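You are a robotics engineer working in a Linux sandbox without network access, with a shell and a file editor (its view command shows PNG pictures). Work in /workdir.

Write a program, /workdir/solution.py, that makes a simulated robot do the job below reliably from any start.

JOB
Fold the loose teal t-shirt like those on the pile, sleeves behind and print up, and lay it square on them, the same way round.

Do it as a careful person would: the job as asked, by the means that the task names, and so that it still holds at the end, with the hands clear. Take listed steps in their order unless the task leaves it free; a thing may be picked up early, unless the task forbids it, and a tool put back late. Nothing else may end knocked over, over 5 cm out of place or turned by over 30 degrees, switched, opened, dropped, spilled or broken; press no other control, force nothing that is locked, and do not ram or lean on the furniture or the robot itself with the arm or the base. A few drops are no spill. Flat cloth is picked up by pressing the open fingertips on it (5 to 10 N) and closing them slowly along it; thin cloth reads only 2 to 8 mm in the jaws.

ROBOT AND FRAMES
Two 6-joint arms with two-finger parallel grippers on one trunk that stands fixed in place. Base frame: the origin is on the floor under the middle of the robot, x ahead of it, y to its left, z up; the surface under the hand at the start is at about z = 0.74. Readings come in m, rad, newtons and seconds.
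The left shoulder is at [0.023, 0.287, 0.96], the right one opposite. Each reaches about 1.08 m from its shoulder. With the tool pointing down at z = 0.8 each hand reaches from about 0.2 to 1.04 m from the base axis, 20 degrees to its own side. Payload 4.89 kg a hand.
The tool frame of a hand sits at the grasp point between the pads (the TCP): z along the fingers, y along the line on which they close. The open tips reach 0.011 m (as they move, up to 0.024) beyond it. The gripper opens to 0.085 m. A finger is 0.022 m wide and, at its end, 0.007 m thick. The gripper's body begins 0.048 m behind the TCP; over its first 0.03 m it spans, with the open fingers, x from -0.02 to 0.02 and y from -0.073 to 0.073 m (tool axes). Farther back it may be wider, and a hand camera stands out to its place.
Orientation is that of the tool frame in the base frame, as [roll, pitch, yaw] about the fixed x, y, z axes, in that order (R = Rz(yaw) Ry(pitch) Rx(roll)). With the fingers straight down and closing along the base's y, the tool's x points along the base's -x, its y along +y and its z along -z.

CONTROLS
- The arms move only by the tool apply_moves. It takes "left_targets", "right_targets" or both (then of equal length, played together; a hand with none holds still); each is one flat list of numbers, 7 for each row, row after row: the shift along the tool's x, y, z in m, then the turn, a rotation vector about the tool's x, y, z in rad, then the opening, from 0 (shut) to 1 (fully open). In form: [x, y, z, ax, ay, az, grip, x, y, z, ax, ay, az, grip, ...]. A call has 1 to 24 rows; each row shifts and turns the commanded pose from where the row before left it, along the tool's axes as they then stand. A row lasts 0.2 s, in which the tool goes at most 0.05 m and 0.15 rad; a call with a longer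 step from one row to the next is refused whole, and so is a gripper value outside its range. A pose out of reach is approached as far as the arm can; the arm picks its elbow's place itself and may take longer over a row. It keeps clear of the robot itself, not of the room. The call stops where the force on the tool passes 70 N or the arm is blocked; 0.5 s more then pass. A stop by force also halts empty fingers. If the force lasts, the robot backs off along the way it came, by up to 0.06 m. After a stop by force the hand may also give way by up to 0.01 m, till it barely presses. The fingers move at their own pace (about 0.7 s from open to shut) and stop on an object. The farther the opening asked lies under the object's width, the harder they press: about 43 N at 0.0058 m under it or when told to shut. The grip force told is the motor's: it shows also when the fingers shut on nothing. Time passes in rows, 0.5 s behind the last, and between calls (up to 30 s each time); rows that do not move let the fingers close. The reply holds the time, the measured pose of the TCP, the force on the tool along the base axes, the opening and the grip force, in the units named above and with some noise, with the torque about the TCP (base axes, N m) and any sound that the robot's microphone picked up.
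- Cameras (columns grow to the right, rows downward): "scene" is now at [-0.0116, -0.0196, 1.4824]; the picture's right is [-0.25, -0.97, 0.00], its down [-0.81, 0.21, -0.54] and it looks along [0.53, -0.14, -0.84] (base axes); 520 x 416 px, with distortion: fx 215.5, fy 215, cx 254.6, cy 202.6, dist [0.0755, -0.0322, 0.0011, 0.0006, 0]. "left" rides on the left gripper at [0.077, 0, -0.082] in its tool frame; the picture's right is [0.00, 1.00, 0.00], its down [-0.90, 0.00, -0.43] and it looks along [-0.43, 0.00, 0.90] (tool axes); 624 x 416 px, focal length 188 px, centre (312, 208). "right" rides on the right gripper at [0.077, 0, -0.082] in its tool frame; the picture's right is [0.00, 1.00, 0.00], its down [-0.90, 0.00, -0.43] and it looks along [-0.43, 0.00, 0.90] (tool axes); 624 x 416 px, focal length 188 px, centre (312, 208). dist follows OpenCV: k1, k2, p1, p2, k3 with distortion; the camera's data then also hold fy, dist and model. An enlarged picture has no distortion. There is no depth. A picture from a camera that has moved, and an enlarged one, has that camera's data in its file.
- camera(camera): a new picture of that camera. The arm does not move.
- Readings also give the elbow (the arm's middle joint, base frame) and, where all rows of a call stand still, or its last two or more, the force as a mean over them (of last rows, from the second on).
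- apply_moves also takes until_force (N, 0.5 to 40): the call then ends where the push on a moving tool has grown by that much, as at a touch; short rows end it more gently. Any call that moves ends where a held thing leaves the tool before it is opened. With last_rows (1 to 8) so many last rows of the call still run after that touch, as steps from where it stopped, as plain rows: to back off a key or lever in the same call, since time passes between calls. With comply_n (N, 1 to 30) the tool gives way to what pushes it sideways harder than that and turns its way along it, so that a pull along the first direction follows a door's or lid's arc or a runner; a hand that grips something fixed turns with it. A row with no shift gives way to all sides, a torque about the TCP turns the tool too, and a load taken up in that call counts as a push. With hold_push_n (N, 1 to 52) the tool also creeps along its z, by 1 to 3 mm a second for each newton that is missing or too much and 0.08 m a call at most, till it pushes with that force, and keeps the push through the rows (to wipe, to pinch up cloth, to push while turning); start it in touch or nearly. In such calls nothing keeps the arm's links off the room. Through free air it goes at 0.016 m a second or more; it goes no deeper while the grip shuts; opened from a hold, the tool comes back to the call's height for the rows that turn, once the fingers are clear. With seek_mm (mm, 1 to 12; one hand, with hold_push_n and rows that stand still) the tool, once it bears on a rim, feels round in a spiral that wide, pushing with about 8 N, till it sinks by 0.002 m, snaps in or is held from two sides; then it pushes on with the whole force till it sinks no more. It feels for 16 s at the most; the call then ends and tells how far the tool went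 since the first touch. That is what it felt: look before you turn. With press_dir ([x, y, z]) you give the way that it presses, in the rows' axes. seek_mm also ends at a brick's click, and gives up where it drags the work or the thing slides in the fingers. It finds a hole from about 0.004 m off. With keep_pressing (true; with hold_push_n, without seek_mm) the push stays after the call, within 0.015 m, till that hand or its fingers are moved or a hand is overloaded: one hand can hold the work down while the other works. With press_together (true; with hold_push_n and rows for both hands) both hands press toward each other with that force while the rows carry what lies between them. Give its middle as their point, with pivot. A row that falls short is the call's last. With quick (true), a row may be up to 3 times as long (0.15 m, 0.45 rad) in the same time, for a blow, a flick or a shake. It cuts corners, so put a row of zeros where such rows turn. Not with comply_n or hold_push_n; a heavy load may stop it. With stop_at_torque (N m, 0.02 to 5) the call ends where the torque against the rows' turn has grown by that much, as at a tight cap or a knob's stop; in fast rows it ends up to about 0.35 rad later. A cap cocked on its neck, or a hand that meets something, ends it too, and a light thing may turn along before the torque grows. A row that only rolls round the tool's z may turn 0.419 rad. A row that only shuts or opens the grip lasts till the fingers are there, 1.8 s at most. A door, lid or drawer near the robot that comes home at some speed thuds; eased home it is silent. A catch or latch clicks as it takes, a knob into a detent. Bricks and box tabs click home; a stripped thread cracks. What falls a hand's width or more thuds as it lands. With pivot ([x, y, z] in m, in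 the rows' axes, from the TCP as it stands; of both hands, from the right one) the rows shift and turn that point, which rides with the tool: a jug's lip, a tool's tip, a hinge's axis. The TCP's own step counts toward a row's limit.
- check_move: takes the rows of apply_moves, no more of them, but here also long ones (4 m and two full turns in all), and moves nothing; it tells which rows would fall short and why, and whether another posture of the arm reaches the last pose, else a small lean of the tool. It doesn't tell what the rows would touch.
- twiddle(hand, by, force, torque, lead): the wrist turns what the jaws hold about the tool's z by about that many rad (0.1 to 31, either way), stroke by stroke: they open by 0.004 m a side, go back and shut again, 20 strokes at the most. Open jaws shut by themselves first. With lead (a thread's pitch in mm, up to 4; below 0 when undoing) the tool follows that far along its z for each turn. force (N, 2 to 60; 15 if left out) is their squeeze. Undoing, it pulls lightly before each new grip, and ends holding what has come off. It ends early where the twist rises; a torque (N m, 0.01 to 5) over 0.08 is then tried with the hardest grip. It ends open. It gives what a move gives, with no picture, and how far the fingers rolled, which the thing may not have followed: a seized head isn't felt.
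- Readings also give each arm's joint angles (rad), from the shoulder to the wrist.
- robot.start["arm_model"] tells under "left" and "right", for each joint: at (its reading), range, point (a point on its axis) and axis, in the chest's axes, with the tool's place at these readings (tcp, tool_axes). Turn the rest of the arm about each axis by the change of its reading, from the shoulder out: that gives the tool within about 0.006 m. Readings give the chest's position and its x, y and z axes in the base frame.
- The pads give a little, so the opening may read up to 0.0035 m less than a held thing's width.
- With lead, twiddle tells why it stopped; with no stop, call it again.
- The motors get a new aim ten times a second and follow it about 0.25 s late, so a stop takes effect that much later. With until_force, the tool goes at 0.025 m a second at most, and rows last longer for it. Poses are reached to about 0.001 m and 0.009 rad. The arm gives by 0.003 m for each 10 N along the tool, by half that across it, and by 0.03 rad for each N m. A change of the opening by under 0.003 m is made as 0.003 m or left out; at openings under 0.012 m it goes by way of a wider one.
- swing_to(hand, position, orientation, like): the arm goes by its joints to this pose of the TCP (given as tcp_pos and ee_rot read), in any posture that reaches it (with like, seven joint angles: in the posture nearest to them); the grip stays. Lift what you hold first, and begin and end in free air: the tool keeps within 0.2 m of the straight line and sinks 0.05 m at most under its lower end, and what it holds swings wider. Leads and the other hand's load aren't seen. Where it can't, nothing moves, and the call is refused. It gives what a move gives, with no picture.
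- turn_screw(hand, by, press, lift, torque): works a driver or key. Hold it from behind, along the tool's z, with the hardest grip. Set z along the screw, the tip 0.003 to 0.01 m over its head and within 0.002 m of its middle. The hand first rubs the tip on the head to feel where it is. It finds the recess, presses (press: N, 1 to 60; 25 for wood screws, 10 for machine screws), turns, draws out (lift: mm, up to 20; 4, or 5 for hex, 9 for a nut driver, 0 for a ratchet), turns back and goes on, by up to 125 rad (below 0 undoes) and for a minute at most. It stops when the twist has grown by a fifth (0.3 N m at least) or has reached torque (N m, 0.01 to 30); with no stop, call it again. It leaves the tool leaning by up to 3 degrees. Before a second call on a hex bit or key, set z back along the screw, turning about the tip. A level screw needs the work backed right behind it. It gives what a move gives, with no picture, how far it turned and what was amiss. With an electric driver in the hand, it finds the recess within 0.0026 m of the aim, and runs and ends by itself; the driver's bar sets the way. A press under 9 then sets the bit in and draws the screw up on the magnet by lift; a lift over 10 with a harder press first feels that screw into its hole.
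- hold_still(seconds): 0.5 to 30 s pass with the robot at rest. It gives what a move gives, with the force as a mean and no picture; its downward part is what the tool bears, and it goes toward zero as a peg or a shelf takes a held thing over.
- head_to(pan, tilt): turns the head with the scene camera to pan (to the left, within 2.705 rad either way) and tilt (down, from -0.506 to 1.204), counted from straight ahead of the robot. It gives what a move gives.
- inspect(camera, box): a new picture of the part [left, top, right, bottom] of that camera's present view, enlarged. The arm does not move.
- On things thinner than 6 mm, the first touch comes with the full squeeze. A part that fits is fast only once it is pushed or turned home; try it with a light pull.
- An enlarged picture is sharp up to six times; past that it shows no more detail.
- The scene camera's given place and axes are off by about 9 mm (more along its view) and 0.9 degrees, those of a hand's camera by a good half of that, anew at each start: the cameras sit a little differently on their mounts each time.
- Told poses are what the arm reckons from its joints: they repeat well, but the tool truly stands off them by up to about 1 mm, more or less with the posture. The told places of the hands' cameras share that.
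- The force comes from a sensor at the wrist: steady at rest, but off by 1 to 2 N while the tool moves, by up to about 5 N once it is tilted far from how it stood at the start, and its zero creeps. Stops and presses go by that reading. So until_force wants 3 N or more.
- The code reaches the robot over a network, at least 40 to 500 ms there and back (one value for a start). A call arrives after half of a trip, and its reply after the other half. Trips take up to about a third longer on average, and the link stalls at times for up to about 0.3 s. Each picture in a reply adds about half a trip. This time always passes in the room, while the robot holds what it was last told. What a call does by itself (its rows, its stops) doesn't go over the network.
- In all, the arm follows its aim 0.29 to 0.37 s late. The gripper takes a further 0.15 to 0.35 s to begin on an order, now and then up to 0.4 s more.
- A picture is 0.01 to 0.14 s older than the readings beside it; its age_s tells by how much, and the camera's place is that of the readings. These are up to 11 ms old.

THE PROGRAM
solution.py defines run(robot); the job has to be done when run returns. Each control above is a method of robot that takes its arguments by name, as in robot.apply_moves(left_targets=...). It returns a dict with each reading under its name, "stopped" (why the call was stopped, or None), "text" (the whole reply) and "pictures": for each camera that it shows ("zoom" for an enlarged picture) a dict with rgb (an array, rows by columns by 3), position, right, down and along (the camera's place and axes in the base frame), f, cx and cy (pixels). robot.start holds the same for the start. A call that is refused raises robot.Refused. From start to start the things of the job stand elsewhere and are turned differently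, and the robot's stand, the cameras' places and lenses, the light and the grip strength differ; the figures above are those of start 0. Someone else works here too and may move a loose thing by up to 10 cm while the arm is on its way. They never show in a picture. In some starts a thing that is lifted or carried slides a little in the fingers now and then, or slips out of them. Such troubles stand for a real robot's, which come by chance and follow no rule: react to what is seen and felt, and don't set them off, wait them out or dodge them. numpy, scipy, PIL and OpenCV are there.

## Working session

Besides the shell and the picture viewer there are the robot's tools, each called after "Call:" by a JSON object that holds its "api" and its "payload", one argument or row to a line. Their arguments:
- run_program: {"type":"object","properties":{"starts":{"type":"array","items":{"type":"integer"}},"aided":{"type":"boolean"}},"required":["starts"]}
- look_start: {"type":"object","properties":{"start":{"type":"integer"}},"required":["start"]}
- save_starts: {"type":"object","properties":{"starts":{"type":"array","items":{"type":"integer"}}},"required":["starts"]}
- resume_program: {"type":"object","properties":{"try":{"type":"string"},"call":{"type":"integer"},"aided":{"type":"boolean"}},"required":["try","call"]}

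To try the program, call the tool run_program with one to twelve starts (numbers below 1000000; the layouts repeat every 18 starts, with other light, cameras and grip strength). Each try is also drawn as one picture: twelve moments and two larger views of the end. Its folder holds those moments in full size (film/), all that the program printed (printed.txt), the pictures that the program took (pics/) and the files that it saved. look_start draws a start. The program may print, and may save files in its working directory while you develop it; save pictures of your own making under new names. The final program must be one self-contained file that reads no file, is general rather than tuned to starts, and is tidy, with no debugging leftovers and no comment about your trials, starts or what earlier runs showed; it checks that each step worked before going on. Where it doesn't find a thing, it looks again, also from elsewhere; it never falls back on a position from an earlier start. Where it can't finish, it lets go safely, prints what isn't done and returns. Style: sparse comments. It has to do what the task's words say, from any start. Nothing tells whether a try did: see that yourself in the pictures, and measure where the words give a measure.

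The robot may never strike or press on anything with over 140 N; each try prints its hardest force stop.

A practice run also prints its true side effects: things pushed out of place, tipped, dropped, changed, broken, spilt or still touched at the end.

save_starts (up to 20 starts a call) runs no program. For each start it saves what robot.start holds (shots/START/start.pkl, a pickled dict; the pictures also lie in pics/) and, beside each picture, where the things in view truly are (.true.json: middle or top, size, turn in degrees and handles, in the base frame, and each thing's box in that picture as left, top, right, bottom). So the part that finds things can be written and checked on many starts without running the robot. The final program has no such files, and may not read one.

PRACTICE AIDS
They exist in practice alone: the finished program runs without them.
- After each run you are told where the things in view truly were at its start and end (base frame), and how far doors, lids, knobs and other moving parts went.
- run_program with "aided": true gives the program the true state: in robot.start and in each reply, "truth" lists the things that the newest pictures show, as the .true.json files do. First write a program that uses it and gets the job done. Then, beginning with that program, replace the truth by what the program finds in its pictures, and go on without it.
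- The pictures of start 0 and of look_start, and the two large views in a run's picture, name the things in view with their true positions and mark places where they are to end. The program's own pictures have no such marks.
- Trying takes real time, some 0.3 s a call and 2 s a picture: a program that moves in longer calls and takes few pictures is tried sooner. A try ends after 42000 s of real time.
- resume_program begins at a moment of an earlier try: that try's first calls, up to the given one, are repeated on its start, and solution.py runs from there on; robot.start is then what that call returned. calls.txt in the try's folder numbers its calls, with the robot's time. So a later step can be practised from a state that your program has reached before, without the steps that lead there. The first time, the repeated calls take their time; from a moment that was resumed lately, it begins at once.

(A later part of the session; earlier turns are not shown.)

Call:
{"api": "run_program", "payload": {
  "starts": [3,10,11,5],
  "aided": true
}}

```text
start 3: the program ran to its end; ended at 46 s after 27 calls; force stops 0; side effects: none; picture: runs/010_start3/film.png
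truly, at the start (base frame, m): teal recital t-shirt middle [0.518, -0.027, 0.742], its own corners (two of the hem, then the upper outer ends) [[0.266, -0.219, 0.742], [0.252, 0.146, 0.743], [0.634, 0.252, 0.743], [0.655, -0.296, 0.743]], the middle of its top edge [0.742, -0.018, 0.742], 100% lying open; folded recital t-shirt middle [0.389, -0.459, 0.792], turned -91.0 degrees; folded recital t-shirt middle [0.392, -0.465, 0.771], turned -90.0 degrees; folded recital t-shirt middle [0.396, -0.461, 0.75], turned -92.0 degrees
truly, at the end (base frame, m): teal recital t-shirt middle [0.518, -0.027, 0.742], its own corners (two of the hem, then the upper outer ends) [[0.266, -0.219, 0.742], [0.252, 0.146, 0.743], [0.634, 0.252, 0.743], [0.655, -0.296, 0.743]], the middle of its top edge [0.742, -0.018, 0.742], 100% lying open; folded recital t-shirt middle [0.389, -0.459, 0.792], turned -91.0 degrees; folded recital t-shirt middle [0.392, -0.465, 0.771], turned -90.0 degrees; folded recital t-shirt middle [0.396, -0.461, 0.75], turned -92.0 degrees

start 10: the program ran to its end; ended at 48 s after 27 calls; force stops 0; side effects: none; picture: runs/010_start10/film.png
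truly, at the start (base frame, m): teal recital t-shirt middle [0.521, 0.0, 0.742], its own corners (two of the hem, then the upper outer ends) [[0.244, -0.154, 0.742], [0.282, 0.209, 0.743], [0.676, 0.26, 0.743], [0.619, -0.286, 0.743]], the middle of its top edge [0.744, -0.023, 0.742], 100% lying open; folded recital t-shirt middle [0.414, -0.474, 0.792], turned -86.0 degrees; folded recital t-shirt middle [0.42, -0.476, 0.771], turned -85.0 degrees; folded recital t-shirt middle [0.426, -0.472, 0.75], turned -88.0 degrees
truly, at the end (base frame, m): teal recital t-shirt middle [0.521, 0.0, 0.742], its own corners (two of the hem, then the upper outer ends) [[0.244, -0.154, 0.742], [0.282, 0.209, 0.743], [0.676, 0.26, 0.743], [0.619, -0.286, 0.743]], the middle of its top edge [0.744, -0.023, 0.742], 100% lying open; folded recital t-shirt middle [0.414, -0.474, 0.792], turned -86.0 degrees; folded recital t-shirt middle [0.42, -0.476, 0.771], turned -85.0 degrees; folded recital t-shirt middle [0.426, -0.472, 0.75], turned -88.0 degrees

start 11: the program ran to its end; ended at 60 s after 29 calls; force stops 0; side effects: none; picture: runs/010_start11/film.png
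truly, at the start (base frame, m): teal recital t-shirt middle [0.548, 0.122, 0.742], its own corners (two of the hem, then the upper outer ends) [[0.366, -0.138, 0.742], [0.242, 0.205, 0.743], [0.574, 0.423, 0.743], [0.761, -0.093, 0.743]], the middle of its top edge [0.759, 0.198, 0.742], 100% lying open; folded recital t-shirt middle [0.423, -0.293, 0.792], turned -73.0 degrees; folded recital t-shirt middle [0.43, -0.295, 0.771], turned -72.0 degrees; folded recital t-shirt middle [0.433, -0.285, 0.75], turned -75.0 degrees
truly, at the end (base frame, m): teal recital t-shirt middle [0.548, 0.122, 0.742], its own corners (two of the hem, then the upper outer ends) [[0.366, -0.138, 0.742], [0.242, 0.205, 0.743], [0.574, 0.423, 0.743], [0.761, -0.093, 0.743]], the middle of its top edge [0.759, 0.198, 0.742], 100% lying open; folded recital t-shirt middle [0.423, -0.293, 0.792], turned -73.0 degrees; folded recital t-shirt middle [0.43, -0.295, 0.771], turned -72.0 degrees; folded recital t-shirt middle [0.433, -0.285, 0.75], turned -75.0 degrees

start 5: the program ran to its end; ended at 56 s after 39 calls; force stops 0; side effects: none; picture: runs/010_start5/film.png
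truly, at the start (base frame, m): teal recital t-shirt middle [0.606, -0.091, 0.742], its own corners (two of the hem, then the upper outer ends) [[0.369, -0.302, 0.742], [0.327, 0.06, 0.743], [0.7, 0.196, 0.743], [0.764, -0.349, 0.743]], the middle of its top edge [0.828, -0.065, 0.742], 100% lying open; folded recital t-shirt middle [0.464, -0.593, 0.792], turned -80.0 degrees; folded recital t-shirt middle [0.471, -0.593, 0.771], turned -79.0 degrees; folded recital t-shirt middle [0.475, -0.586, 0.75], turned -82.0 degrees
truly, at the end (base frame, m): teal recital t-shirt middle [0.606, -0.091, 0.742], its own corners (two of the hem, then the upper outer ends) [[0.369, -0.302, 0.742], [0.327, 0.06, 0.743], [0.7, 0.196, 0.743], [0.764, -0.349, 0.743]], the middle of its top edge [0.828, -0.065, 0.742], 100% lying open; folded recital t-shirt middle [0.464, -0.593, 0.792], turned -80.0 degrees; folded recital t-shirt middle [0.471, -0.593, 0.771], turned -79.0 degrees; folded recital t-shirt middle [0.475, -0.586, 0.75], turned -82.0 degrees
```

```bash
cd /workdir; ls; wc -l src/*.py; cat src/a_base.py src/b_arms.py
```

```text
__pycache__
build.sh
exp
kin.py
mock.py
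mock2.py
pics
runs
rv.py
shots
solution.py
src
start0
tools.py
v
vt1.py
vt2.py
vt3.py
vt4.py
   84 src/a_base.py
  174 src/b_arms.py
  156 src/c_eyes.py
  285 src/d_job.py
  105 src/z_dev.py
  804 total
"""Folds the loose t-shirt and lays it on the pile.

The shirt lies print down. Both sides are folded over its back, then the hem up to the collar. One hand turns the
packet round on the table; both take it by its fold, let it hang and lay it print up on the pile.
"""
from collections import namedtuple

import cv2
import numpy as np
from scipy.optimize import least_squares
from scipy.spatial.transform import Rotation as Rot

SIDE = {"left": 1, "right": -1}
Z = np.array([0.0, 0.0, 1.0])
DOWN = Rot.from_matrix([[-1, 0, 0], [0, 1, 0], [0, 0, -1]])
OPEN = 0.085
GIVE = 0.0003  # m per N along the tool

CREASE = 0.099  # the side folds lie this far from the middle
SPREAD = 0.076  # and each hand this far, when both hold an end
BITE = 0.04  # of the packet's fold, gathered into the jaws
HALF_LENGTH = 0.122  # of a folded shirt

# Patterns in m: u runs toward the collar, v to the left; outlines go counter-clockwise, holes clockwise.
NECK = [(0.23, 0.085), (0.247, 0.058), (0.235, 0.03), (0.231, 0)]
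FLAT_HALF = [(-0.25, 0.1815), (0.046, 0.1815), (0.028, 0.22), (0.13, 0.283), (0.202, 0.162)] + NECK
FOLDED_HALF = [(-0.25, CREASE), (0.224, CREASE)] + NECK


def pattern(right, left):
    return [np.array([(u, -v) for u, v in right] + left[-2::-1])]


SHIRT, HALF_FOLDED, STRIP = pattern(FLAT_HALF, FLAT_HALF), pattern(FLAT_HALF, FOLDED_HALF), pattern(FOLDED_HALF, FOLDED_HALF)
PACKET = [np.array([(-1, -1), (1, -1), (1, 1), (-1, 1)]) * (HALF_LENGTH, CREASE)]
PILE = [np.array([(-0.108, -0.093), (-0.02, -0.103), (0.085, -0.102), (0.104, -0.08), (0.11, 0.08), (0.083, 0.097),
                  (-0.02, 0.097), (-0.104, 0.088), (-0.115, -0.02)]),
        np.array([(-0.099, -0.064), (-0.099, 0.075), (-0.028, 0.075), (-0.028, -0.064)])]


class GiveUp(Exception):
    pass


def wrap(angle):
    return (angle + np.pi) % (2 * np.pi) - np.pi


def unit(vector):
    return vector / np.linalg.norm(vector)


class Frame:
    """A place and heading; called with (u, v, height) it gives the point in the base frame."""

    def __init__(self, origin, angle):
        self.origin = np.array(origin, float)
        self.angle = wrap(angle)
        self.U = np.array([np.cos(angle), np.sin(angle), 0.0])
        self.V = np.cross(Z, self.U)

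    def __call__(self, u, v, height=0.0):
        return self.origin + np.multiply.outer(u, self.U) + np.multiply.outer(v, self.V) + height * Z

    def local(self, points):
        return (np.asarray(points) - self.origin) @ np.stack([self.U, self.V], 1)

    def moved(self, u, v, turn=0.0, up=0.0):
        return Frame(self(u, v, up), self.angle + turn)

    def at_level(self, z):
        return self.moved(0, 0, up=z - self.origin[2])

    def toward(self, other, share):
        return Frame(self.origin + share * (other.origin - self.origin), self.angle + share * wrap(other.angle - self.angle))

    def distance(self, other):
        """About how far a point of a shirt moves from one frame to the other."""
        return np.hypot(*self.local(other.origin)) + 0.12 * abs(wrap(other.angle - self.angle))

    def tool(self, yaw=0.0, lean_u=0.0, lean_v=0.0):
        """Fingers down and closing along v at yaw 0; they lean toward +u and +v by the angles given."""
        return (Rot.from_rotvec(-self.V * lean_u) * Rot.from_rotvec(self.U * lean_v)
                * Rot.from_rotvec(Z * (self.angle + yaw)) * DOWN)


class Pose(namedtuple("Pose", "tip rot width")):
    """A hand, placed by the point midway between its fingers' ends."""

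    def tcp(self):
        return self.tip - self.rot.apply([0, 0, np.sqrt(0.0568 ** 2 - (self.width / 2 - 0.0054) ** 2) - 0.032])

    def toward(self, other, share):
        turn = Rot.from_rotvec(share * (self.rot.inv() * other.rot).as_rotvec())
        return Pose(self.tip + share * (other.tip - self.tip), self.rot * turn, self.width + share * (other.width - self.width))

    def rows_to(self, other, stride):
        return max(np.linalg.norm(other.tcp() - self.tcp()) / stride, (self.rot.inv() * other.rot).magnitude() / 0.145)


def shifted(poses, by):
    """The poses moved by one vector, or by one for each hand."""
    return {hand: pose._replace(tip=pose.tip + (by[hand] if isinstance(by, dict) else by)) for hand, pose in poses.items()}


def opened(poses, width):
    return {hand: pose._replace(width=width) for hand, pose in poses.items()}


def shoulder(hand):
    return np.array([0.06, 0.42 * SIDE[hand], 0.96])


def links(hand, pose):
    """How much reach the arm has to spare, and its links as capsules (end, end, radius)."""
    side, base, tcp = SIDE[hand], shoulder(hand), pose.tcp()
    x, y, z = pose.rot.as_matrix().T
    wrist3 = tcp - 0.242 * z
    dx, dy, _ = wrist3 - base
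    pan = np.arctan2(dy, dx) + side * np.arcsin(0.127 / max(np.hypot(dx, dy), 0.127))
    ahead = np.array([np.cos(pan), np.sin(pan), 0])
    out = side * np.cross(Z, ahead)
    across = unit(side * np.cross(z, out))
    wrist2 = wrist3 - 0.1 * across
    wrist1 = wrist2 + 0.127 * out
    span = np.linalg.norm(wrist1 - base)
    rise = (np.arctan2(wrist1[2] - base[2], (wrist1 - base) @ ahead)
            + np.arccos(np.clip((0.425 ** 2 + span ** 2 - 0.392 ** 2) / (0.85 * span), -1, 1)))
    elbow = base + 0.425 * (ahead * np.cos(rise) + Z * np.sin(rise))
    roll = wrap(np.arctan2(-y @ across, -x @ across) - 0.6) + 0.6
    knuckle = y * (0.02 + 0.4 * pose.width)
    spare = min(0.817 - span, span - 0.125, np.hypot(dx, dy) - 0.16, 0.1 * (3.0 - rise), 0.1 * (3.05 - roll))
    return spare, [(base - 0.138 * out, elbow - 0.138 * out, 0.055), (elbow, wrist1, 0.04), (wrist1, wrist2, 0.04),
                   (wrist2, wrist3, 0.043), (wrist3 - 0.02 * z, tcp - 0.09 * z, 0.04),
                   (tcp + 0.077 * x - 0.095 * z, tcp + 0.04 * x - 0.11 * z, 0.025),
                   (tcp - 0.06 * z - knuckle, tcp - 0.06 * z + knuckle, 0.018)]


def clearance(left, right):
    (a0, a1, a_radius), (b0, b1, b_radius) = ([np.array(part) for part in zip(*arm)] for arm in (left, right))
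    points = a0[:, None, None] + np.linspace(0, 1, 10)[:, None, None] * (a1 - a0)[:, None, None] - b0
    axes = b1 - b0
    along = np.clip((points * axes).sum(-1) / (axes * axes).sum(-1), 0, 1)
    return (np.linalg.norm(points - along[..., None] * axes, axis=-1).min(1) - a_radius[:, None] - b_radius).min()


def in_reach(hand, pose):
    """The pose, with the fingers leaning away from the shoulder if the arm is too short for it otherwise."""
    axis = unit(np.cross(pose.tip - shoulder(hand), Z))
    leaning = [pose._replace(rot=Rot.from_rotvec(axis * angle) * pose.rot) for angle in np.arange(0, 0.9, 0.04)]
    return next((p for p in leaning if links(hand, p)[0] > 0.008), pose)


def abreast(frame, u, height, width=0.0, leans=((0, 0), (0, 0)), spread=SPREAD):
    """Both hands side by side, closing along u, with their cameras outward."""
    return {hand: Pose(frame(u, side * spread, height), frame.tool(-side * np.pi / 2, *lean), width)
            for (hand, side), lean in zip(SIDE.items(), leans)}


def best_leans(frame, u, height, wanted=0.0):
    """The leans nearest to the wanted one that keep both hands in reach and the arms apart, and by how much they fail."""
    options = {hand: [] for hand in SIDE}
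    for lean_u in np.radians(np.arange(-40, 71, 10)):
        for inward in np.radians(np.arange(0, 36, 7)):
            leans = (lean_u, -inward), (lean_u, inward)
            for (hand, pose), lean in zip(abreast(frame, u, height, 0.02, leans).items(), leans):
                spare, capsules = links(hand, pose)
                short = max(0, 0.012 - spare)
                options[hand].append((abs(lean_u - wanted) + 1.5 * inward + 200 * short, short, lean, capsules))
    pairs = []
    for left in sorted(options["left"])[:20]:
        for right in sorted(options["right"])[:20]:
            tight = max(0, 0.03 - clearance(left[3], right[3]))
            pairs.append((left[0] + right[0] + 200 * tight, (left[2], right[2]), left[1] + right[1] + tight))
    _, leans, short = min(pairs)
    return np.array(leans), short


class Arms:
    def __init__(self, robot):
        self.robot, self.state = robot, robot.start
        self.aim = {hand: self.measured(hand, min(OPEN, self.width(hand))) for hand in SIDE}

    def width(self, hand):
        return self.state[hand + "_gripper_width"]

    def push(self, hand):
        return self.state[hand + "_ft_force"][2]

    def measured(self, hand, width):
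        at_origin = Pose(np.zeros(3), Rot.from_euler("xyz", self.state[hand + "_ee_rot"]), width)
        return at_origin._replace(tip=self.state[hand + "_tcp_pos"] - at_origin.tcp())

    def rows(self, steps, stride):
        """The steps cut into rows that are short enough, each with the number of its step."""
        rows, now = [], self.aim
        for number, step in steps:
            count = 1 + int(max(now[hand].rows_to(pose, stride) for hand, pose in step.items()))
            rows += [(number, {**now, **{hand: now[hand].toward(pose, (k + 1) / count) for hand, pose in step.items()}})
                     for k in range(count)]
            now = rows[-1][1]
        return rows

    def send(self, hands, rows, options):
        targets = {}
        for hand in hands:
            numbers = []
            for _, row in rows:
                back, pose = self.aim[hand].rot.inv(), row[hand]
                numbers += [*back.apply(pose.tcp() - self.aim[hand].tcp()), *(back * pose.rot).as_rotvec(),
                            np.clip(pose.width / OPEN, 0, 1)]
                self.aim = {**self.aim, hand: pose}
            targets[hand + "_targets"] = [float(x) for x in numbers]
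        self.state = self.robot.apply_moves(**targets, **options)

    def move(self, *steps, stride=0.046, watched=0, **options):
        """Goes through the steps, each a dict of poses by hand.

        If cloth slips out in one of the first `watched` steps, it ends there and gives that step's number."""
        hands = {hand for step in steps for hand in step}
        rows, detours = self.rows(enumerate(steps), stride), 0
        while rows:
            sent, rows = rows[:24], rows[24:]
            self.send(hands, sent, options)
            stopped = self.state["stopped"]

            def miss(row):
                return max(self.measured(hand, row[hand].width).rows_to(row[hand], 0.03) for hand in hands)

            if not stopped and not options and miss(self.aim) < 0.45:
                continue
            last = int(np.argmin([miss(row) for _, row in sent])) if stopped or not options else -1
            self.aim = {**self.aim, **{hand: self.measured(hand, sent[last][1][hand].width) for hand in hands}}
            slipped = stopped and "left the tool" in stopped
            if slipped and sent[last][0] < watched:
                return sent[last][0]
            if stopped and "as was asked" in stopped:
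                return None
            detours += not options
            if stopped and not slipped or detours > 4:
                raise GiveUp(f"an arm can't go on ({stopped or 'out of reach'})")
            rows = self.rows((sent[last + 2:] if not options else []) + rows, stride)
        return None

    def touch(self, hand, pose, depth):
        """Lowers the hand from the pose till it meets something; gives that height."""
        self.move({hand: pose})
        self.move(shifted({hand: pose}, -depth * Z), stride=0.003, until_force=3)
        found, level = self.state["stopped"], self.aim[hand].tip[2] + 2 * GIVE
        self.move({hand: pose})
        return level if found else None

    def press(self, steps, force):
        """Goes down through the steps; gives the shift that each hand needs to press with this force or a little more."""
        free = {hand: self.push(hand) for hand in steps[-1]}
        self.move(*steps)
        felt = {hand: self.push(hand) - free[hand] for hand in free}
        return {hand: -Z * GIVE * np.clip(np.clip(f, force, 2.3 * force) - f, -6, 6) for hand, f in felt.items()}
```

```bash
cd /workdir; cat src/c_eyes.py
```

```text
class View:
    """A picture with its camera, which is corrected by the mounting error in `mounts`."""

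    def __init__(self, picture, name, mounts):
        self.picture, self.name, self.mounts = picture, name, mounts
        self.axes = np.array([picture["right"], picture["down"], picture["along"]], float).T
        self.focal = np.array([picture["f"], picture.get("fy", picture["f"])], float)
        self.centre = np.array([picture["cx"], picture["cy"]], float)
        self.dist = np.array(picture.get("dist", [0] * 5), float)
        rgb = cv2.GaussianBlur(picture["rgb"].astype(np.float32), (0, 0), 0.7) + 1
        self.colours = np.dstack([rgb[..., 0], rgb[..., 1:].mean(-1)])
        if name in SIDE:
            self.colours[int(self.centre[1] + 0.075 * self.focal[1]):] = np.nan  # the fingers show below this row

    def camera(self):
        error = self.mounts[self.name]
        return self.picture["position"] + self.axes @ error[:3], self.axes @ Rot.from_rotvec(error[3:]).as_matrix()

    def rays(self, points):
        place, axes = self.camera()
        d = (points - place) @ axes
        return d / np.where(d[..., 2:] > 0.02, d[..., 2:], np.nan)

    def on_plane(self, rays, z):
        place, axes = self.camera()
        d = rays @ axes.T
        return place + d * (z - place[2]) / d[..., 2:]

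    def sample(self, points):
        """Red and blue-green at a grid of points; NaN where they aren't seen."""
        x, y, _ = np.moveaxis(self.rays(points), -1, 0)
        k1, k2, p1, p2, k3 = self.dist
        r2 = np.where(x * x + y * y < 4, x * x + y * y, np.nan)
        gain = 1 + r2 * (k1 + r2 * (k2 + r2 * k3))
        bent = np.dstack([x * gain + 2 * p1 * x * y + p2 * (r2 + 2 * x * x), y * gain + 2 * p2 * x * y + p1 * (r2 + 2 * y * y)])
        pixels = np.nan_to_num(bent * self.focal + self.centre - 0.5, nan=-9).astype(np.float32)
        return cv2.remap(self.colours, pixels, None, cv2.INTER_LINEAR, borderValue=(np.nan, np.nan))


def tealness(colours):
    return np.log(colours[..., 1] / colours[..., 0])


def paint(shape, us, vs):
    """The shape as a mask over the grid us x vs."""
    step = us[1] - us[0]
    polygons = [np.round((p[:, ::-1] - [vs[0], us[0]]) / step * 16).astype(np.int32) for p in shape]
    return cv2.fillPoly(np.zeros((len(us), len(vs)), np.uint8), polygons, 1, shift=4)


def grow(mask, cells):
    return cv2.dilate(mask, cv2.getStructuringElement(cv2.MORPH_ELLIPSE, (2 * cells + 1, 2 * cells + 1)))


def teal_map(views, points):
    """How much more teal than the table each point of a grid is; NaN where no view shows it."""
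    total, count = 0, 0
    for view in views:
        colours = view.sample(points)
        teal = tealness(colours)
        seen = np.isfinite(teal)
        if seen.any():
            dark = colours[..., 0] < 0.55 * np.percentile(colours[seen, 0], 85)  # the arms' blue caps are lighter
            teal = dark * np.clip(teal - np.percentile(teal[seen], 25), 0, 0.35)
        total, count = total + np.nan_to_num(teal), count + seen
    return total / np.where(count, count, np.nan)


def search(views, shape, area, spans=(0.15, 0.15), turn=np.pi, avoid=None):
    """Where around a frame the shape stands out best as teal; None if nowhere."""
    step = 0.006
    radius = np.hypot(*shape[0].T).max() + 0.03
    cells = np.arange(-int(radius / step), int(radius / step) + 1) * step
    us, vs = (np.arange(-span - radius, span + radius, step) for span in spans)
    points = area(*np.meshgrid(us, vs, indexing="ij"))
    teal = np.nan_to_num(teal_map(views, points) - 0.1).astype(np.float32)
    if avoid:
        teal[(np.abs(avoid.local(points)) < 0.14).all(-1)] = -0.1
    best, contrast = None, 0.11
    for angle in np.arange(-turn, turn, 0.05):
        c, s = np.cos(angle), np.sin(angle)
        inside = paint([p @ [[c, s], [-s, c]] for p in shape], cells, cells)
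        ring = grow(inside, 4) - inside
        score = cv2.matchTemplate(teal, (inside / inside.sum() - ring / ring.sum()).astype(np.float32), cv2.TM_CCORR)
        i, j = np.unravel_index(score.argmax(), score.shape)
        if score[i, j] > contrast:
            best, contrast = area.moved(us[i] - cells[0], vs[j] - cells[0], angle), score[i, j]
    return best


def silhouette(views, frame):
    """The points (u, v) of the patch of teal that lies around the frame's origin."""
    grid = np.stack(np.meshgrid(*[np.arange(-0.33, 0.331, 0.002)] * 2, indexing="ij"), -1)
    teal = teal_map(views, frame(grid[..., 0], grid[..., 1])) > 0.2
    _, labels = cv2.connectedComponents(cv2.morphologyEx(teal.astype(np.uint8), cv2.MORPH_OPEN, np.ones((3, 3))))
    return grid[np.isin(labels, labels[(np.abs(grid) < 0.06).all(-1)]) & (labels > 0)]


def border(shape, whole=True):
    """Points along the shape's edges, with their outward normals; unless whole, none at the collar's end."""
    points, normals = [], []
    for polygon in shape:
        for a, b in zip(polygon, np.roll(polygon, -1, 0)):
            du, dv = unit(b - a)
            if whole or dv < 0.7:
                for along in np.arange(0.008, np.linalg.norm(b - a) - 0.007, 0.008):
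                    points.append(a + along * np.array([du, dv]))
                    normals.append((dv, -du))
    return np.array(points), np.array(normals)


def edges(view, frame, points, normals, span):
    """How far along each normal the teal ends; NaN where no such edge shows within the span."""
    offsets = np.arange(-span - 0.008, span + 0.0085, 0.001)
    line = points[:, None] + offsets[:, None] * normals[:, None]
    colours = view.sample(frame(line[..., 0], line[..., 1]))
    teal = tealness(colours)
    found = np.full(len(points), np.nan)
    for i in np.flatnonzero(np.isfinite(teal).all(1)):
        drop = np.correlate(teal[i], np.r_[np.ones(8), 0, -np.ones(8)] / 8, "valid")
        k = drop.argmax()
        inner, outer = colours[i, k:k + 3].mean(0), colours[i, k + 14:k + 17].mean(0)
        if tealness(inner) - tealness(outer) > 0.2 and 0 < k < len(drop) - 1 and outer.sum() > 0.7 * inner.sum():
            share = colours[i, k:k + 17] @ [-outer[1], outer[0]] / (inner @ [-outer[1], outer[0]])
            found[i] = offsets[k] + 0.001 * (np.clip(share, -0.2, 1.2).sum() - 0.5)
    return found


def fit(views, outline, frame, spans=(0.02, 0.01), calibrate=False):
    """Moves the frame till the outline lies on the edges seen; gives it and the share of edges that agree.

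    With `calibrate` the cameras' mounting errors are fitted as well."""
    points, normals = outline
    mounts = views[0].mounts
    names = sorted({view.name for view in views}) if calibrate else []
    for span in spans:
        seen = []
        for view in views:
            offsets = edges(view, frame, points, normals, span)
            ok = np.isfinite(offsets)
            seen.append((view, view.rays(frame(*(points[ok] + offsets[ok, None] * normals[ok]).T)), points[ok], normals[ok]))

        def misses(x):
            mounts.update(zip(names, x[3:].reshape(-1, 6)))
            guess = frame.moved(*x[:3])
            return np.concatenate([((guess.local(v.on_plane(r, frame.origin[2])) - p) * n).sum(1) for v, r, p, n in seen]
                                  + [x[:3] * 0.01, x[3:] * np.tile([0.15] * 3 + [0.1] * 3, len(names))])

        x = np.concatenate([np.zeros(3)] + [mounts[name] for name in names])
        x = least_squares(misses, x, loss="soft_l1", f_scale=0.001, x_scale=0.01).x
        agree = (np.abs(misses(x)[:-len(x)]) < 0.8 * span).sum()
        frame = frame.moved(*x[:3])
    in_view = sum(np.isfinite(view.sample(frame(points[:, :1], points[:, 1:]))).all(-1).sum() for view in views)
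    return frame, agree / max(in_view, 12)
```

```bash
cd /workdir; cat src/d_job.py; cat src/z_dev.py; cat exp/probe.py; cat build.sh
```

```text
Sighting = namedtuple("Sighting", "frame outline height cloth")
Grab = namedtuple("Grab", "start end rot opening sweep")
TUNE = dict(lean=0.26, release=0.022, bite=0.04, twist=10)


class Job:
    def __init__(self, robot):
        self.robot, self.arms = robot, Arms(robot)
        self.mounts = {name: np.zeros(6) for name in ("scene", *SIDE)}
        self.table = Frame((0.6, 0, 0.74), 0)  # later the place where the shirt lay flat
        self.pile = None

    def look(self, *cameras):
        return [View(self.robot.camera(camera=name)["pictures"][name], name, self.mounts) for name in cameras]

    def look_down(self, place, spread=0.11, height=0.27, yaw=-np.pi / 2):
        frame = Frame(place, self.table.angle).at_level(self.table.origin[2])
        self.arms.move({hand: in_reach(hand, Pose(frame(0, side * spread, height), frame.tool(side * yaw), OPEN))
                        for hand, side in SIDE.items()})
        return self.look(*SIDE)

    def find(self, name, shape, level, avoid=None):
        """Roughly where on the table a thing is."""
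        for y in (None, 0.0, -0.3, 0.3):
            if y is not None:
                self.robot.head_to(pan=2 * y, tilt=1.0)
                self.look_down((0.5, y, 0), spread=0.25, height=0.32)
            for cameras in (["scene"], SIDE):
                frame = search(self.look(*cameras), shape, Frame((0.6, 0, level), 0), (0.4, 0.85), avoid=avoid)
                if frame:
                    return frame
        raise GiveUp(f"{name} isn't to be seen")

    def locate(self, name, shapes, frame, height=0.003):
        """Looks from above for the loose shirt, which should have one of these shapes and lie near the frame."""
        for _ in range(4):
            views, fits = self.look_down(frame.origin), []
            for shape in shapes:
                rough, outline = search(views, shape, frame.moved(0, 0, up=height), turn=0.9), border(shape, whole=False)
                if rough:
                    fits.append((*fit(views, outline, rough), outline))
            found, share, outline = max(fits, key=lambda f: f[1], default=(None, 0, None))
            if share < 0.5:
                found = self.find(name, shapes[-1], frame.origin[2] + height, self.pile)
                frame = Frame(found(0, 0, -height), frame.angle)
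                continue
            before, frame = frame, found.moved(0, 0, up=-height)
            if np.linalg.norm(frame.origin - before.origin) < 0.05:
                return Sighting(frame, outline, height, silhouette(views, found))
        raise GiveUp(f"{name} doesn't lie as it should")

    def unmoved(self, seen):
        frame = seen.frame.moved(0, 0, up=seen.height)
        found, share = fit(self.look(*SIDE), seen.outline, frame, spans=(0.012,))
        return share > 0.4 and found.distance(frame) < 0.012

    def survey(self):
        """Finds the pile and the flat shirt, feels for the table and calibrates the hands' cameras on the shirt."""
        for _ in range(3):
            level = self.table.origin[2]
            self.table = self.find("the loose shirt", SHIRT, level)
            self.pile = self.find("the pile", PILE, level + 0.06)
            if abs(self.table.angle) > 1:
                raise GiveUp("the shirt's collar doesn't point away from the robot")
            self.look_down(self.table(-0.13, 0), 0.15, 0.3, 0)
            level = self.arms.touch("left", Pose(self.table(-0.1, 0.27, 0.025), self.table.tool(), 0), 0.05) or level
            views = (self.look_down(self.table(-0.13, 0), 0.15, 0.3, 0)
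                     + self.look_down(self.table.origin, 0.2, 0.18, np.pi / 2))
            self.look_down(self.table.origin, 0.15, 0.22, 0)
            views += self.look_down(self.table.origin)
            rough = search(views[-2:], SHIRT, self.table.at_level(level + 0.003), turn=0.3)
            if rough:
                frame, share = fit(views, border(SHIRT), rough, (0.025, 0.012, 0.005), calibrate=True)
                if share > 0.7:
                    self.table = frame.at_level(level)
                    return
            self.mounts.update({hand: np.zeros(6) for hand in SIDE})
        raise GiveUp("the shirt doesn't lie flat")

    def release(self, hands):
        poses = opened({hand: self.arms.aim[hand] for hand in hands}, 0.035)
        self.arms.move(*[poses] * 3, shifted(poses, 0.02 * Z), shifted(poses, 0.1 * Z))

    def pinch(self, seen, closing, force, least):
        """Presses the open fingers on the cloth and closes them along the poses; False, hands clear, if they get too little."""
        self.arms.move(*[shifted(closing[0], height * Z) for height in (0.12, 0.05)])
        if self.unmoved(seen):
            deeper = self.arms.press([shifted(closing[0], height * Z) for height in (0.02, 0.008, 0.003, 0)], force)
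            self.arms.move(*[shifted(poses, deeper) for poses in closing[1:] + closing[-1:]])
            if all(self.arms.width(hand) > least for hand in closing[0]):
                return True
        self.release(closing[0])
        return False

    def carry(self, steps, watched):
        """If cloth slips out in the first `watched` steps, the rest is laid back and let go, and it gives False."""
        start = {hand: self.arms.aim[hand] for hand in steps[0]}
        lost = self.arms.move(*steps, watched=watched)
        if lost is not None:
            self.arms.move(*steps[:lost][::-1], start)
            self.release(start)
        return lost is None

    def fold(self, seen, grabs, force, rows):
        """Pinches the cloth with the inner finger at each start, takes it over in an arc and strokes it flat."""
        closing, arc, leaving = [{} for _ in range(9)], [{} for _ in range(rows)], [{} for _ in range(8)]
        for hand, (start, end, rot, opening, sweep) in grabs.items():
            way, radius = unit((end - start) * (1, 1, 0)), np.linalg.norm(end - start) / 2
            for step, width in zip(closing, np.linspace(opening, 0, 9)):
                step[hand] = Pose(start - way * width / 2, rot, width)
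            last = Pose(end, in_reach(hand, Pose(end + sweep * way + 0.08 * Z, rot, 0)).rot, 0)
            for step, share in zip(arc, np.arange(1, rows + 1) / rows):
                tip = (start + way * radius * (1 - np.cos(np.pi * share))
                       + Z * (0.85 * radius * np.sin(np.pi * share) + (end - start)[2] * share + 0.001 * (1 - share)))
                step[hand] = Pose(tip, rot, 0).toward(last._replace(tip=tip), min(1, 1.3 * share))
            for step, share, up in zip(leaving, (0, 0, 0, 0.25, 0.5, 0.75, 1, 1), [0] * 7 + [0.09]):
                step[hand] = Pose(end + share * sweep * way + up * Z, last.rot, 0.025)
        done = self.pinch(seen, closing, force, 0.0015) and self.carry(arc, 0.7 * rows)
        if done:
            self.arms.move(*leaving)
        return done

    def fold_side(self, seen, side, shapes):
        far, near = list(SIDE)[::side]
        for attempt in range(5):
            frame, (us, vs) = seen.frame, (seen.cloth * (1, side)).T
            if vs.max() < CREASE + 0.025:
                return seen
            if attempt == 4:
                break
            # hand: where along the shirt, its edge there, the line to mirror in, the opening, the height to end at, the stroke
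            stations = {near: (-0.21, 0.1815, CREASE + 0.0025, 0.037, 0.01, 0.04),
                        far: (0.118, 0.2756, CREASE + 0.0145, 0.033, 0.013 - 0.002 * side, 0.05)}
            out = {hand: (u, min(edge, vs[abs(us - u) < 0.004].max(initial=0))) for hand, (u, edge, *_) in stations.items()}
            out = {hand: place for hand, place in out.items() if place[1] > CREASE + 0.035}
            grabs = {}
            for hand, (u, edge) in (out or {far if us[vs.argmax()] > -0.05 else near: (us[vs.argmax()], vs.max())}).items():
                line, opening, height, sweep = stations[hand][2:]
                v = max(edge - 0.03, line + 0.012)
                grabs[hand] = Grab(frame(u, side * v, 0.0003), frame(u, side * (2 * line - v), height), frame.tool(), opening, sweep)
            apart = {far: Pose(frame(0.12, side * 0.17, 0.19), frame.tool(), 0.035),
                     near: Pose(frame(-0.19, -side * 0.1, 0.19), frame.tool(), 0.035)}
            self.arms.move(apart)
            self.fold(seen, grabs, 3, 12)
            self.arms.move(apart)
            seen = self.locate("the shirt", shapes, frame)
        raise GiveUp("a side of the shirt still sticks out")

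    def fold_hem(self, seen):
        for _ in range(3):
            frame = seen.frame
            grabs = {hand: Grab(frame(-0.222, side * SPREAD, 0.001), frame(0.204, side * SPREAD, 0.012),
                                frame.tool(-side * np.pi / 2), 0.037, 0.045) for hand, side in SIDE.items()}
            if self.fold(seen, grabs, 5, 16):
                return self.locate("the folded shirt", [PACKET], frame.moved(HALF_LENGTH, 0), 0.012)
            seen = self.locate("the shirt", [STRIP], frame)
        raise GiveUp("the hem isn't folded up")

    def turn_round(self, seen):
        """Presses the open right hand on the packet and turns it till its fold points away from the robot."""
        goal = self.table.moved(-0.065, 0, np.pi)
        for _ in range(4):
            turn = wrap(goal.angle - seen.frame.angle + 1.5) - 1.5
            if abs(turn) < 0.45 and np.linalg.norm(seen.frame.origin - goal.origin) < 0.06:
                return seen
            frame = seen.frame
            steps = [{"right": in_reach("right", Pose(frame.toward(goal, share)(0, 0, 0.006),
                                                      self.table.tool((share - 0.5) * 1.04 * turn), OPEN))}
                     for share in np.linspace(0, 1, 25)]
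            self.arms.move({"left": Pose(self.table(0, 0.32, 0.2), self.table.tool(-np.pi / 2), OPEN),
                            **shifted(steps[0], 0.1 * Z)})
            if self.unmoved(seen):
                self.arms.move(*[shifted(steps[0], height * Z) for height in (0.035, 0.018, 0.008, 0.003, 0)])
                self.arms.move(*steps[:1] * 3, hold_push_n=TUNE["twist"])
                sunk = (self.arms.aim["right"].tip - steps[0]["right"].tip) * Z
                self.arms.move(*[shifted(step, sunk) for step in steps[1:]], hold_push_n=TUNE["twist"])
                frame = goal.moved(0, 0, -0.06 * turn)
            self.arms.move(shifted({"right": self.arms.aim["right"]}, 0.08 * Z),
                           {"right": Pose(frame(0, 0, 0.2) - 0.1 * self.table.V, self.table.tool(), OPEN)})
            seen = self.locate("the folded shirt", [PACKET], frame, 0.012)
        raise GiveUp("the folded shirt doesn't turn round")

    def look_at_pile(self):
        self.arms.move({"right": in_reach("right", Pose(self.pile(0, 0.06, 0.25), self.pile.tool(np.pi / 2), OPEN))})
        return self.look("right")

    def survey_pile(self):
        """Measures the top shirt of the pile from above and feels for its height."""
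        felt = False
        for _ in range(5):
            views = self.look_at_pile()
            rough = search(views, PILE, self.pile)
            frame, share = fit(views, border(PILE), rough) if rough else (None, 0)
            if share < 0.4:
                self.pile = self.find("the pile", PILE, self.pile.origin[2])
                continue
            before, self.pile = self.pile, frame
            if felt and before.distance(frame) < 0.03:
                return
            if not felt:
                level = self.arms.touch("right", Pose(frame(0.03, 0, 0.04), frame.tool(np.pi / 2), 0), 0.08)
                self.pile, felt = frame.at_level(level + 0.001) if level else frame, True
        raise GiveUp("the pile isn't to be seen")

    def pick_up(self, seen):
        """Gathers the packet's fold into both hands and lifts it till it hangs; gives the hands' frame and leans."""
        for _ in range(4):
            bite = TUNE["bite"]
            edge = seen.frame.moved(-HALF_LENGTH, 0, np.pi)
            hang = 2 * HALF_LENGTH - bite + 0.005
            closing = []
            for width in np.linspace(bite + 0.012, 0, 9):
                tilt = np.arcsin(0.005 / max(width + 0.007, 0.018))  # the outer finger runs on the table, the inner on the cloth
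                closing.append(abreast(edge, width / 2 * np.cos(tilt) - bite, (0.007 + width / 2) * np.sin(tilt) - 0.0005,
                                       width, [(-tilt, 0)] * 2))
            above = edge.moved(-bite - 0.85 * hang, 0).at_level(self.pile.origin[2] + hang + 0.03)
            leans, _ = best_leans(above, 0, 0)
            lift = [abreast(edge, -bite - 0.85 * hang * (1 - np.cos(share * np.pi / 2)),
                            0.004 + hang * np.sin(share * np.pi / 2) + 0.015 * share, 0,
                            (1 - share) * np.array([-tilt, 0]) + share * leans) for share in np.arange(1, 11) / 10]
            lift += [abreast(edge, -bite - 0.85 * hang, hang + 0.05, 0, leans), abreast(above, 0, 0, 0, leans)]
            self.arms.move(shifted(closing[0], 0.22 * Z - 0.05 * edge.U))
            if self.pinch(seen, closing, 7, 0.0065) and self.carry(lift, len(lift)):
                return above, leans
            seen = self.locate("the folded shirt", [PACKET], seen.frame, 0.012)
        raise GiveUp("the folded shirt can't be picked up")

    def lay_down(self, above, leans):
        """Takes the hanging packet to the pile's far edge and lays it down toward the robot."""
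        bite = TUNE["bite"]
        hang = 2 * HALF_LENGTH - bite + 0.005
        for _ in range(3):
            pile = self.pile
            for farthest in np.arange(HALF_LENGTH + 0.025, 0.05, -0.01):
                first, short = best_leans(pile, farthest, hang + 0.02, 0.3)
                if short < 0.004:
                    break
            over = pile.moved(farthest, 0, up=hang + 0.03)
            shares = 0.5 - 0.5 * np.cos(np.linspace(0, np.pi, 17)[1:])
            middle, _ = best_leans(above.toward(over, 0.5), 0, 0)
            steps = [abreast(above.toward(over, share), 0, 0, 0, blend([leans, middle, first], share)) for share in shares]
            if not self.carry(steps + steps[-1:] * 2, len(steps) + 2):
                raise GiveUp("the shirt slipped out")
            break
        end = bite - HALF_LENGTH - 0.003
        middle, last, away = (best_leans(pile, u, height, TUNE["lean"])[0]
                              for u, height in ((0.03, hang / 2 + 0.04), (end, 0.018), (end - 0.055, 0.05)))
        steps = [abreast(pile, min(farthest, np.interp(share, (0, 1), (HALF_LENGTH + 0.025, end))),
                         np.interp(share, (0, 1), (hang + 0.01, 0.018)) + 0.025 * np.sin(np.pi * share), 0,
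                         blend([first, middle, last], share)) for share in np.arange(15) / 14]
        self.arms.move(*steps)
        self.arms.move(*[abreast(pile, end - 0.007 - 0.048 * share, TUNE["release"], 0.03, blend([last, away], share))
                         for share in (0, 0, 0, 0.25, 0.5, 0.75, 1)], abreast(pile, end - 0.05, 0.08, 0.03, away))
        left = self.arms.aim["left"]
        self.arms.move({"left": left._replace(tip=pile(end, 0.25, 0.1))},
                       {"left": in_reach("left", Pose(pile(end, 0.4, 0.16), pile.tool(-np.pi / 2), OPEN))})

    def check(self):
        self.look_at_pile()

    def do(self):
        self.survey()
        seen = self.locate("the shirt", [SHIRT], self.table)
        seen = self.fold_side(seen, 1, [SHIRT, HALF_FOLDED])
        seen = self.fold_side(seen, -1, [HALF_FOLDED, STRIP])
        seen = self.turn_round(self.fold_hem(seen))
        self.survey_pile()
        self.lay_down(*self.pick_up(seen))
        self.check()


def blend(keys, share):
    """Leans along a path, from those at evenly spaced points of it."""
    place = share * (len(keys) - 1)
    return sum(key * max(0, 1 - abs(place - k)) for k, key in enumerate(keys))


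def run(robot):
    job = Job(robot)
    try:
        job.do()
    except (GiveUp, robot.Refused) as reason:
        print(f"Not done: {reason}.")


# ---------------------------------------------------------------- development only
import sys
import time
LOG = []
TRUTH = {}
LAYOUT = {0.651: 0, 0.57: 1, 0.591: 2, 0.518: 3, 0.599: 4, 0.606: 5, 0.549: 6, 0.627: 7, 0.584: 8, 0.577: 9, 0.521: 10, 0.548: 11, 0.583: 12, 0.601: 13, 0.508: 14, 0.642: 15, 0.624: 16, 0.554: 17}
VARIANTS = {}


def log(*a):
    LOG.append(" ".join(str(x) for x in a))
    open("log.txt", "w").write("\n".join(LOG) + "\n")


def caller():
    f, out = sys._getframe(2), []
    while f:
        if f.f_code.co_name in Job.__dict__ or f.f_code.co_name in ("touch", "press"):
            out.append(f.f_code.co_name)
        f = f.f_back
    return "<".join(x for x in out if x != "do")


def fr(F):
    return None if F is None else [*F.origin.round(4).tolist(), round(float(F.angle), 4)]


def true_state(F, tag):
    t = [x for x in TRUTH.get("now") or [] if "own_corners" in x]
    if t:
        f = lambda p: [*F.local(p).round(3).tolist(), round(p[2] - F.origin[2].item(), 3)]
        t = t[0]
        log("TRUTH", tag, "centre", f(t["centre"]), "top", round(t["top_z"] - F.origin[2].item(), 3), "neck", f(t["neck"]), "corners", [f(p) for p in t["corners"]], "own", [f(p) for p in t["own_corners"]])


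class Spy:
    def __init__(self, robot):
        self.r, self.start, self.Refused, self.n = robot, robot.start, robot.Refused, 0

    def __getattr__(self, name):
        def call(**kw):
            out = getattr(self.r, name)(**kw)
            self.n += 1
            if out.get("truth"):
                TRUTH["now"] = out["truth"]
            if name == "apply_moves":
                log(f"  {self.n} t={out['time_s']} {caller()}", *[f"| {h[0]} z={out[h + '_tcp_pos'][2]} F={out[h + '_ft_force']} w={out[h + '_gripper_width']}" for h in SIDE if h + "_targets" in kw], out["stopped"] or "")
            elif name in ("camera", "inspect"):
                log(f"  {self.n} pic {kw['camera']} {caller()}")
            return out
        return call


def zoom(job, p, r=0.2):
    c = job.robot.start["pictures"]["scene"]
    d = np.array(p) - c["position"]
    z = d @ c["along"]
    x, y, k = c["cx"] + c["f"] * (d @ c["right"]) / z, c["cy"] + c["f"] * (d @ c["down"]) / z, c["f"] * r / z
    job.robot.inspect(camera="scene", box=[int(v) for v in (max(0, x - 1.25 * k), max(0, y - k), min(519, x + 1.25 * k), min(415, y + k))])


def after(owner, name, then):
    f = owner[name] if isinstance(owner, dict) else getattr(owner, name)

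    def g(*a, **k):
        out = f(*a, **k)
        then(out, *a, **k)
        return out
    owner.__setitem__(name, g) if isinstance(owner, dict) else setattr(owner, name, g)


def located(seen, job, name, *a, **k):
    c = seen.cloth
    log("LOCATE", name, fr(seen.frame), "in table", job.table.local(seen.frame.origin).round(3).tolist(), round(float(np.degrees(wrap(seen.frame.angle - job.table.angle))), 1), "extent", c.min(0).round(3).tolist(), c.max(0).round(3).tolist())
    true_state(seen.frame, name)
    if k.get("height", a[2] if len(a) > 2 else 0) > 0.01:
        zoom(job, seen.frame.origin)


def ended(out, job, *a, **k):
    zoom(job, job.pile.origin, 0.17)
    true_state(job.pile, "end")
    piles = [t for t in TRUTH.get("now") or [] if "size" in t]
    if piles:
        t = max(piles, key=lambda t: t["centre"][2])
        log("PILE true in mine", job.pile.local(t["centre"]).round(4).tolist(), round(t["yaw"] + 90 - float(np.degrees(job.pile.angle)), 1))


after(globals(), "fit", lambda out, views, outline, frame, *a, **k: log("   fit", caller(), "share", round(float(out[1]), 2), "moved", round(float(out[0].distance(frame)), 4)))
after(globals(), "best_leans", lambda out, F, u, h, *a: log("   leans", round(float(u), 3), round(float(h), 3), np.degrees(out[0]).round().tolist(), round(float(out[1]), 3)))
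after(Job, "locate", located)
after(Job, "survey", lambda out, job: log("SURVEY", fr(job.table), "MOUNTS", {h: job.mounts[h].round(5).tolist() for h in SIDE}))
after(Job, "survey_pile", lambda out, job: log("PILE", fr(job.pile)))
after(Job, "pick_up", lambda out, job, *a: (zoom(job, out[0](0, 0, -0.12)), true_state(out[0], "hang")))
after(Job, "check", ended)
plain_run = run


def run(robot):
    if robot.start.get("truth"):
        TUNE.update(VARIANTS.get(LAYOUT.get(robot.start["truth"][0]["centre"][0]), {}))
    log("TUNE", TUNE)
    plain_run(Spy(robot))


def run(robot):
    job = Job(Spy(robot))
    arms = job.arms
    t = max([t for t in robot.start["truth"] if "size" in t], key=lambda t: t["centre"][2])
    pile = Frame([*t["centre"][:2], 0.802], np.radians(t["yaw"] + 90))

    def state(tag):
        s = arms.state
        log("STATE", tag, {k: s[k] for k in ("left_joint angles", "right_joint angles", "left_gripper_width", "stopped")}, "TEXT", s["text"][:260].replace("\n", " / ") if tag[0] == "!" else "")
    F = Frame((0.5, -0.1, 0.802), 0)
    arms.move(abreast(F, 0, 0.2, 0.02))
    home = best_leans(pile, 0.03, 0.14, 0.0)[0]
    arms.move(abreast(pile, 0.03, 0.14, 0.02, home))
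    for name, leans in (("0/0", [(0, 0), (0, 0)]), ("-20/0", [(-20, 0), (0, 0)]), ("-30/-15", [(-30, 0), (-15, 0)]), ("-10/10", [(-10, 0), (10, 0)]), ("-20,10/-10,-10", [(-20, 10), (-10, -10)]), ("-20,-14/0,10", [(-20, -14), (0, 10)])):
        leans = np.radians(leans)
        try:
            arms.move(abreast(pile, 0.0, 0.03, 0.025, leans))
        except GiveUp as e:
            log("start failed", name, e); state("!")
            arms.move(abreast(pile, 0.03, 0.14, 0.02, home))
            continue
        rows = arms.rows(enumerate([abreast(pile, -0.23, 0.03, 0.025, leans)]), 0.01)
        args = {}
        for h in SIDE:
            args[h + "_targets"] = [float(x) for _ in range(23) for x in (*arms.aim[h].rot.inv().apply(-0.01 * pile.U), 0, 0, 0, 0.025 / OPEN)]
        out = robot.check_move(**args)
        log("CHECK", name, {k: v for k, v in out.items() if k not in arms.state}, out["text"][:500].replace("\n", " / "))
        arms.state = robot.apply_moves(**args)
        arms.aim = {h: arms.measured(h, 0.025) for h in SIDE}
        log("REACHED", name, {h: pile.local(arms.aim[h].tip).round(3).tolist() for h in SIDE}, [round(float(links(h, arms.aim[h])[0]), 3) for h in SIDE], round(float(clearance(*[links(h, arms.aim[h])[1] for h in SIDE])), 3))
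        state("!" + name)
        arms.move(abreast(pile, 0.0, 0.03, 0.025, leans))
    arms.move(abreast(pile, 0.03, 0.14, 0.02, home))
#!/bin/sh
# build.sh [dev file]
cd /workdir; cat src/a_base.py src/b_arms.py src/c_eyes.py src/d_job.py $1 > solution.py
```

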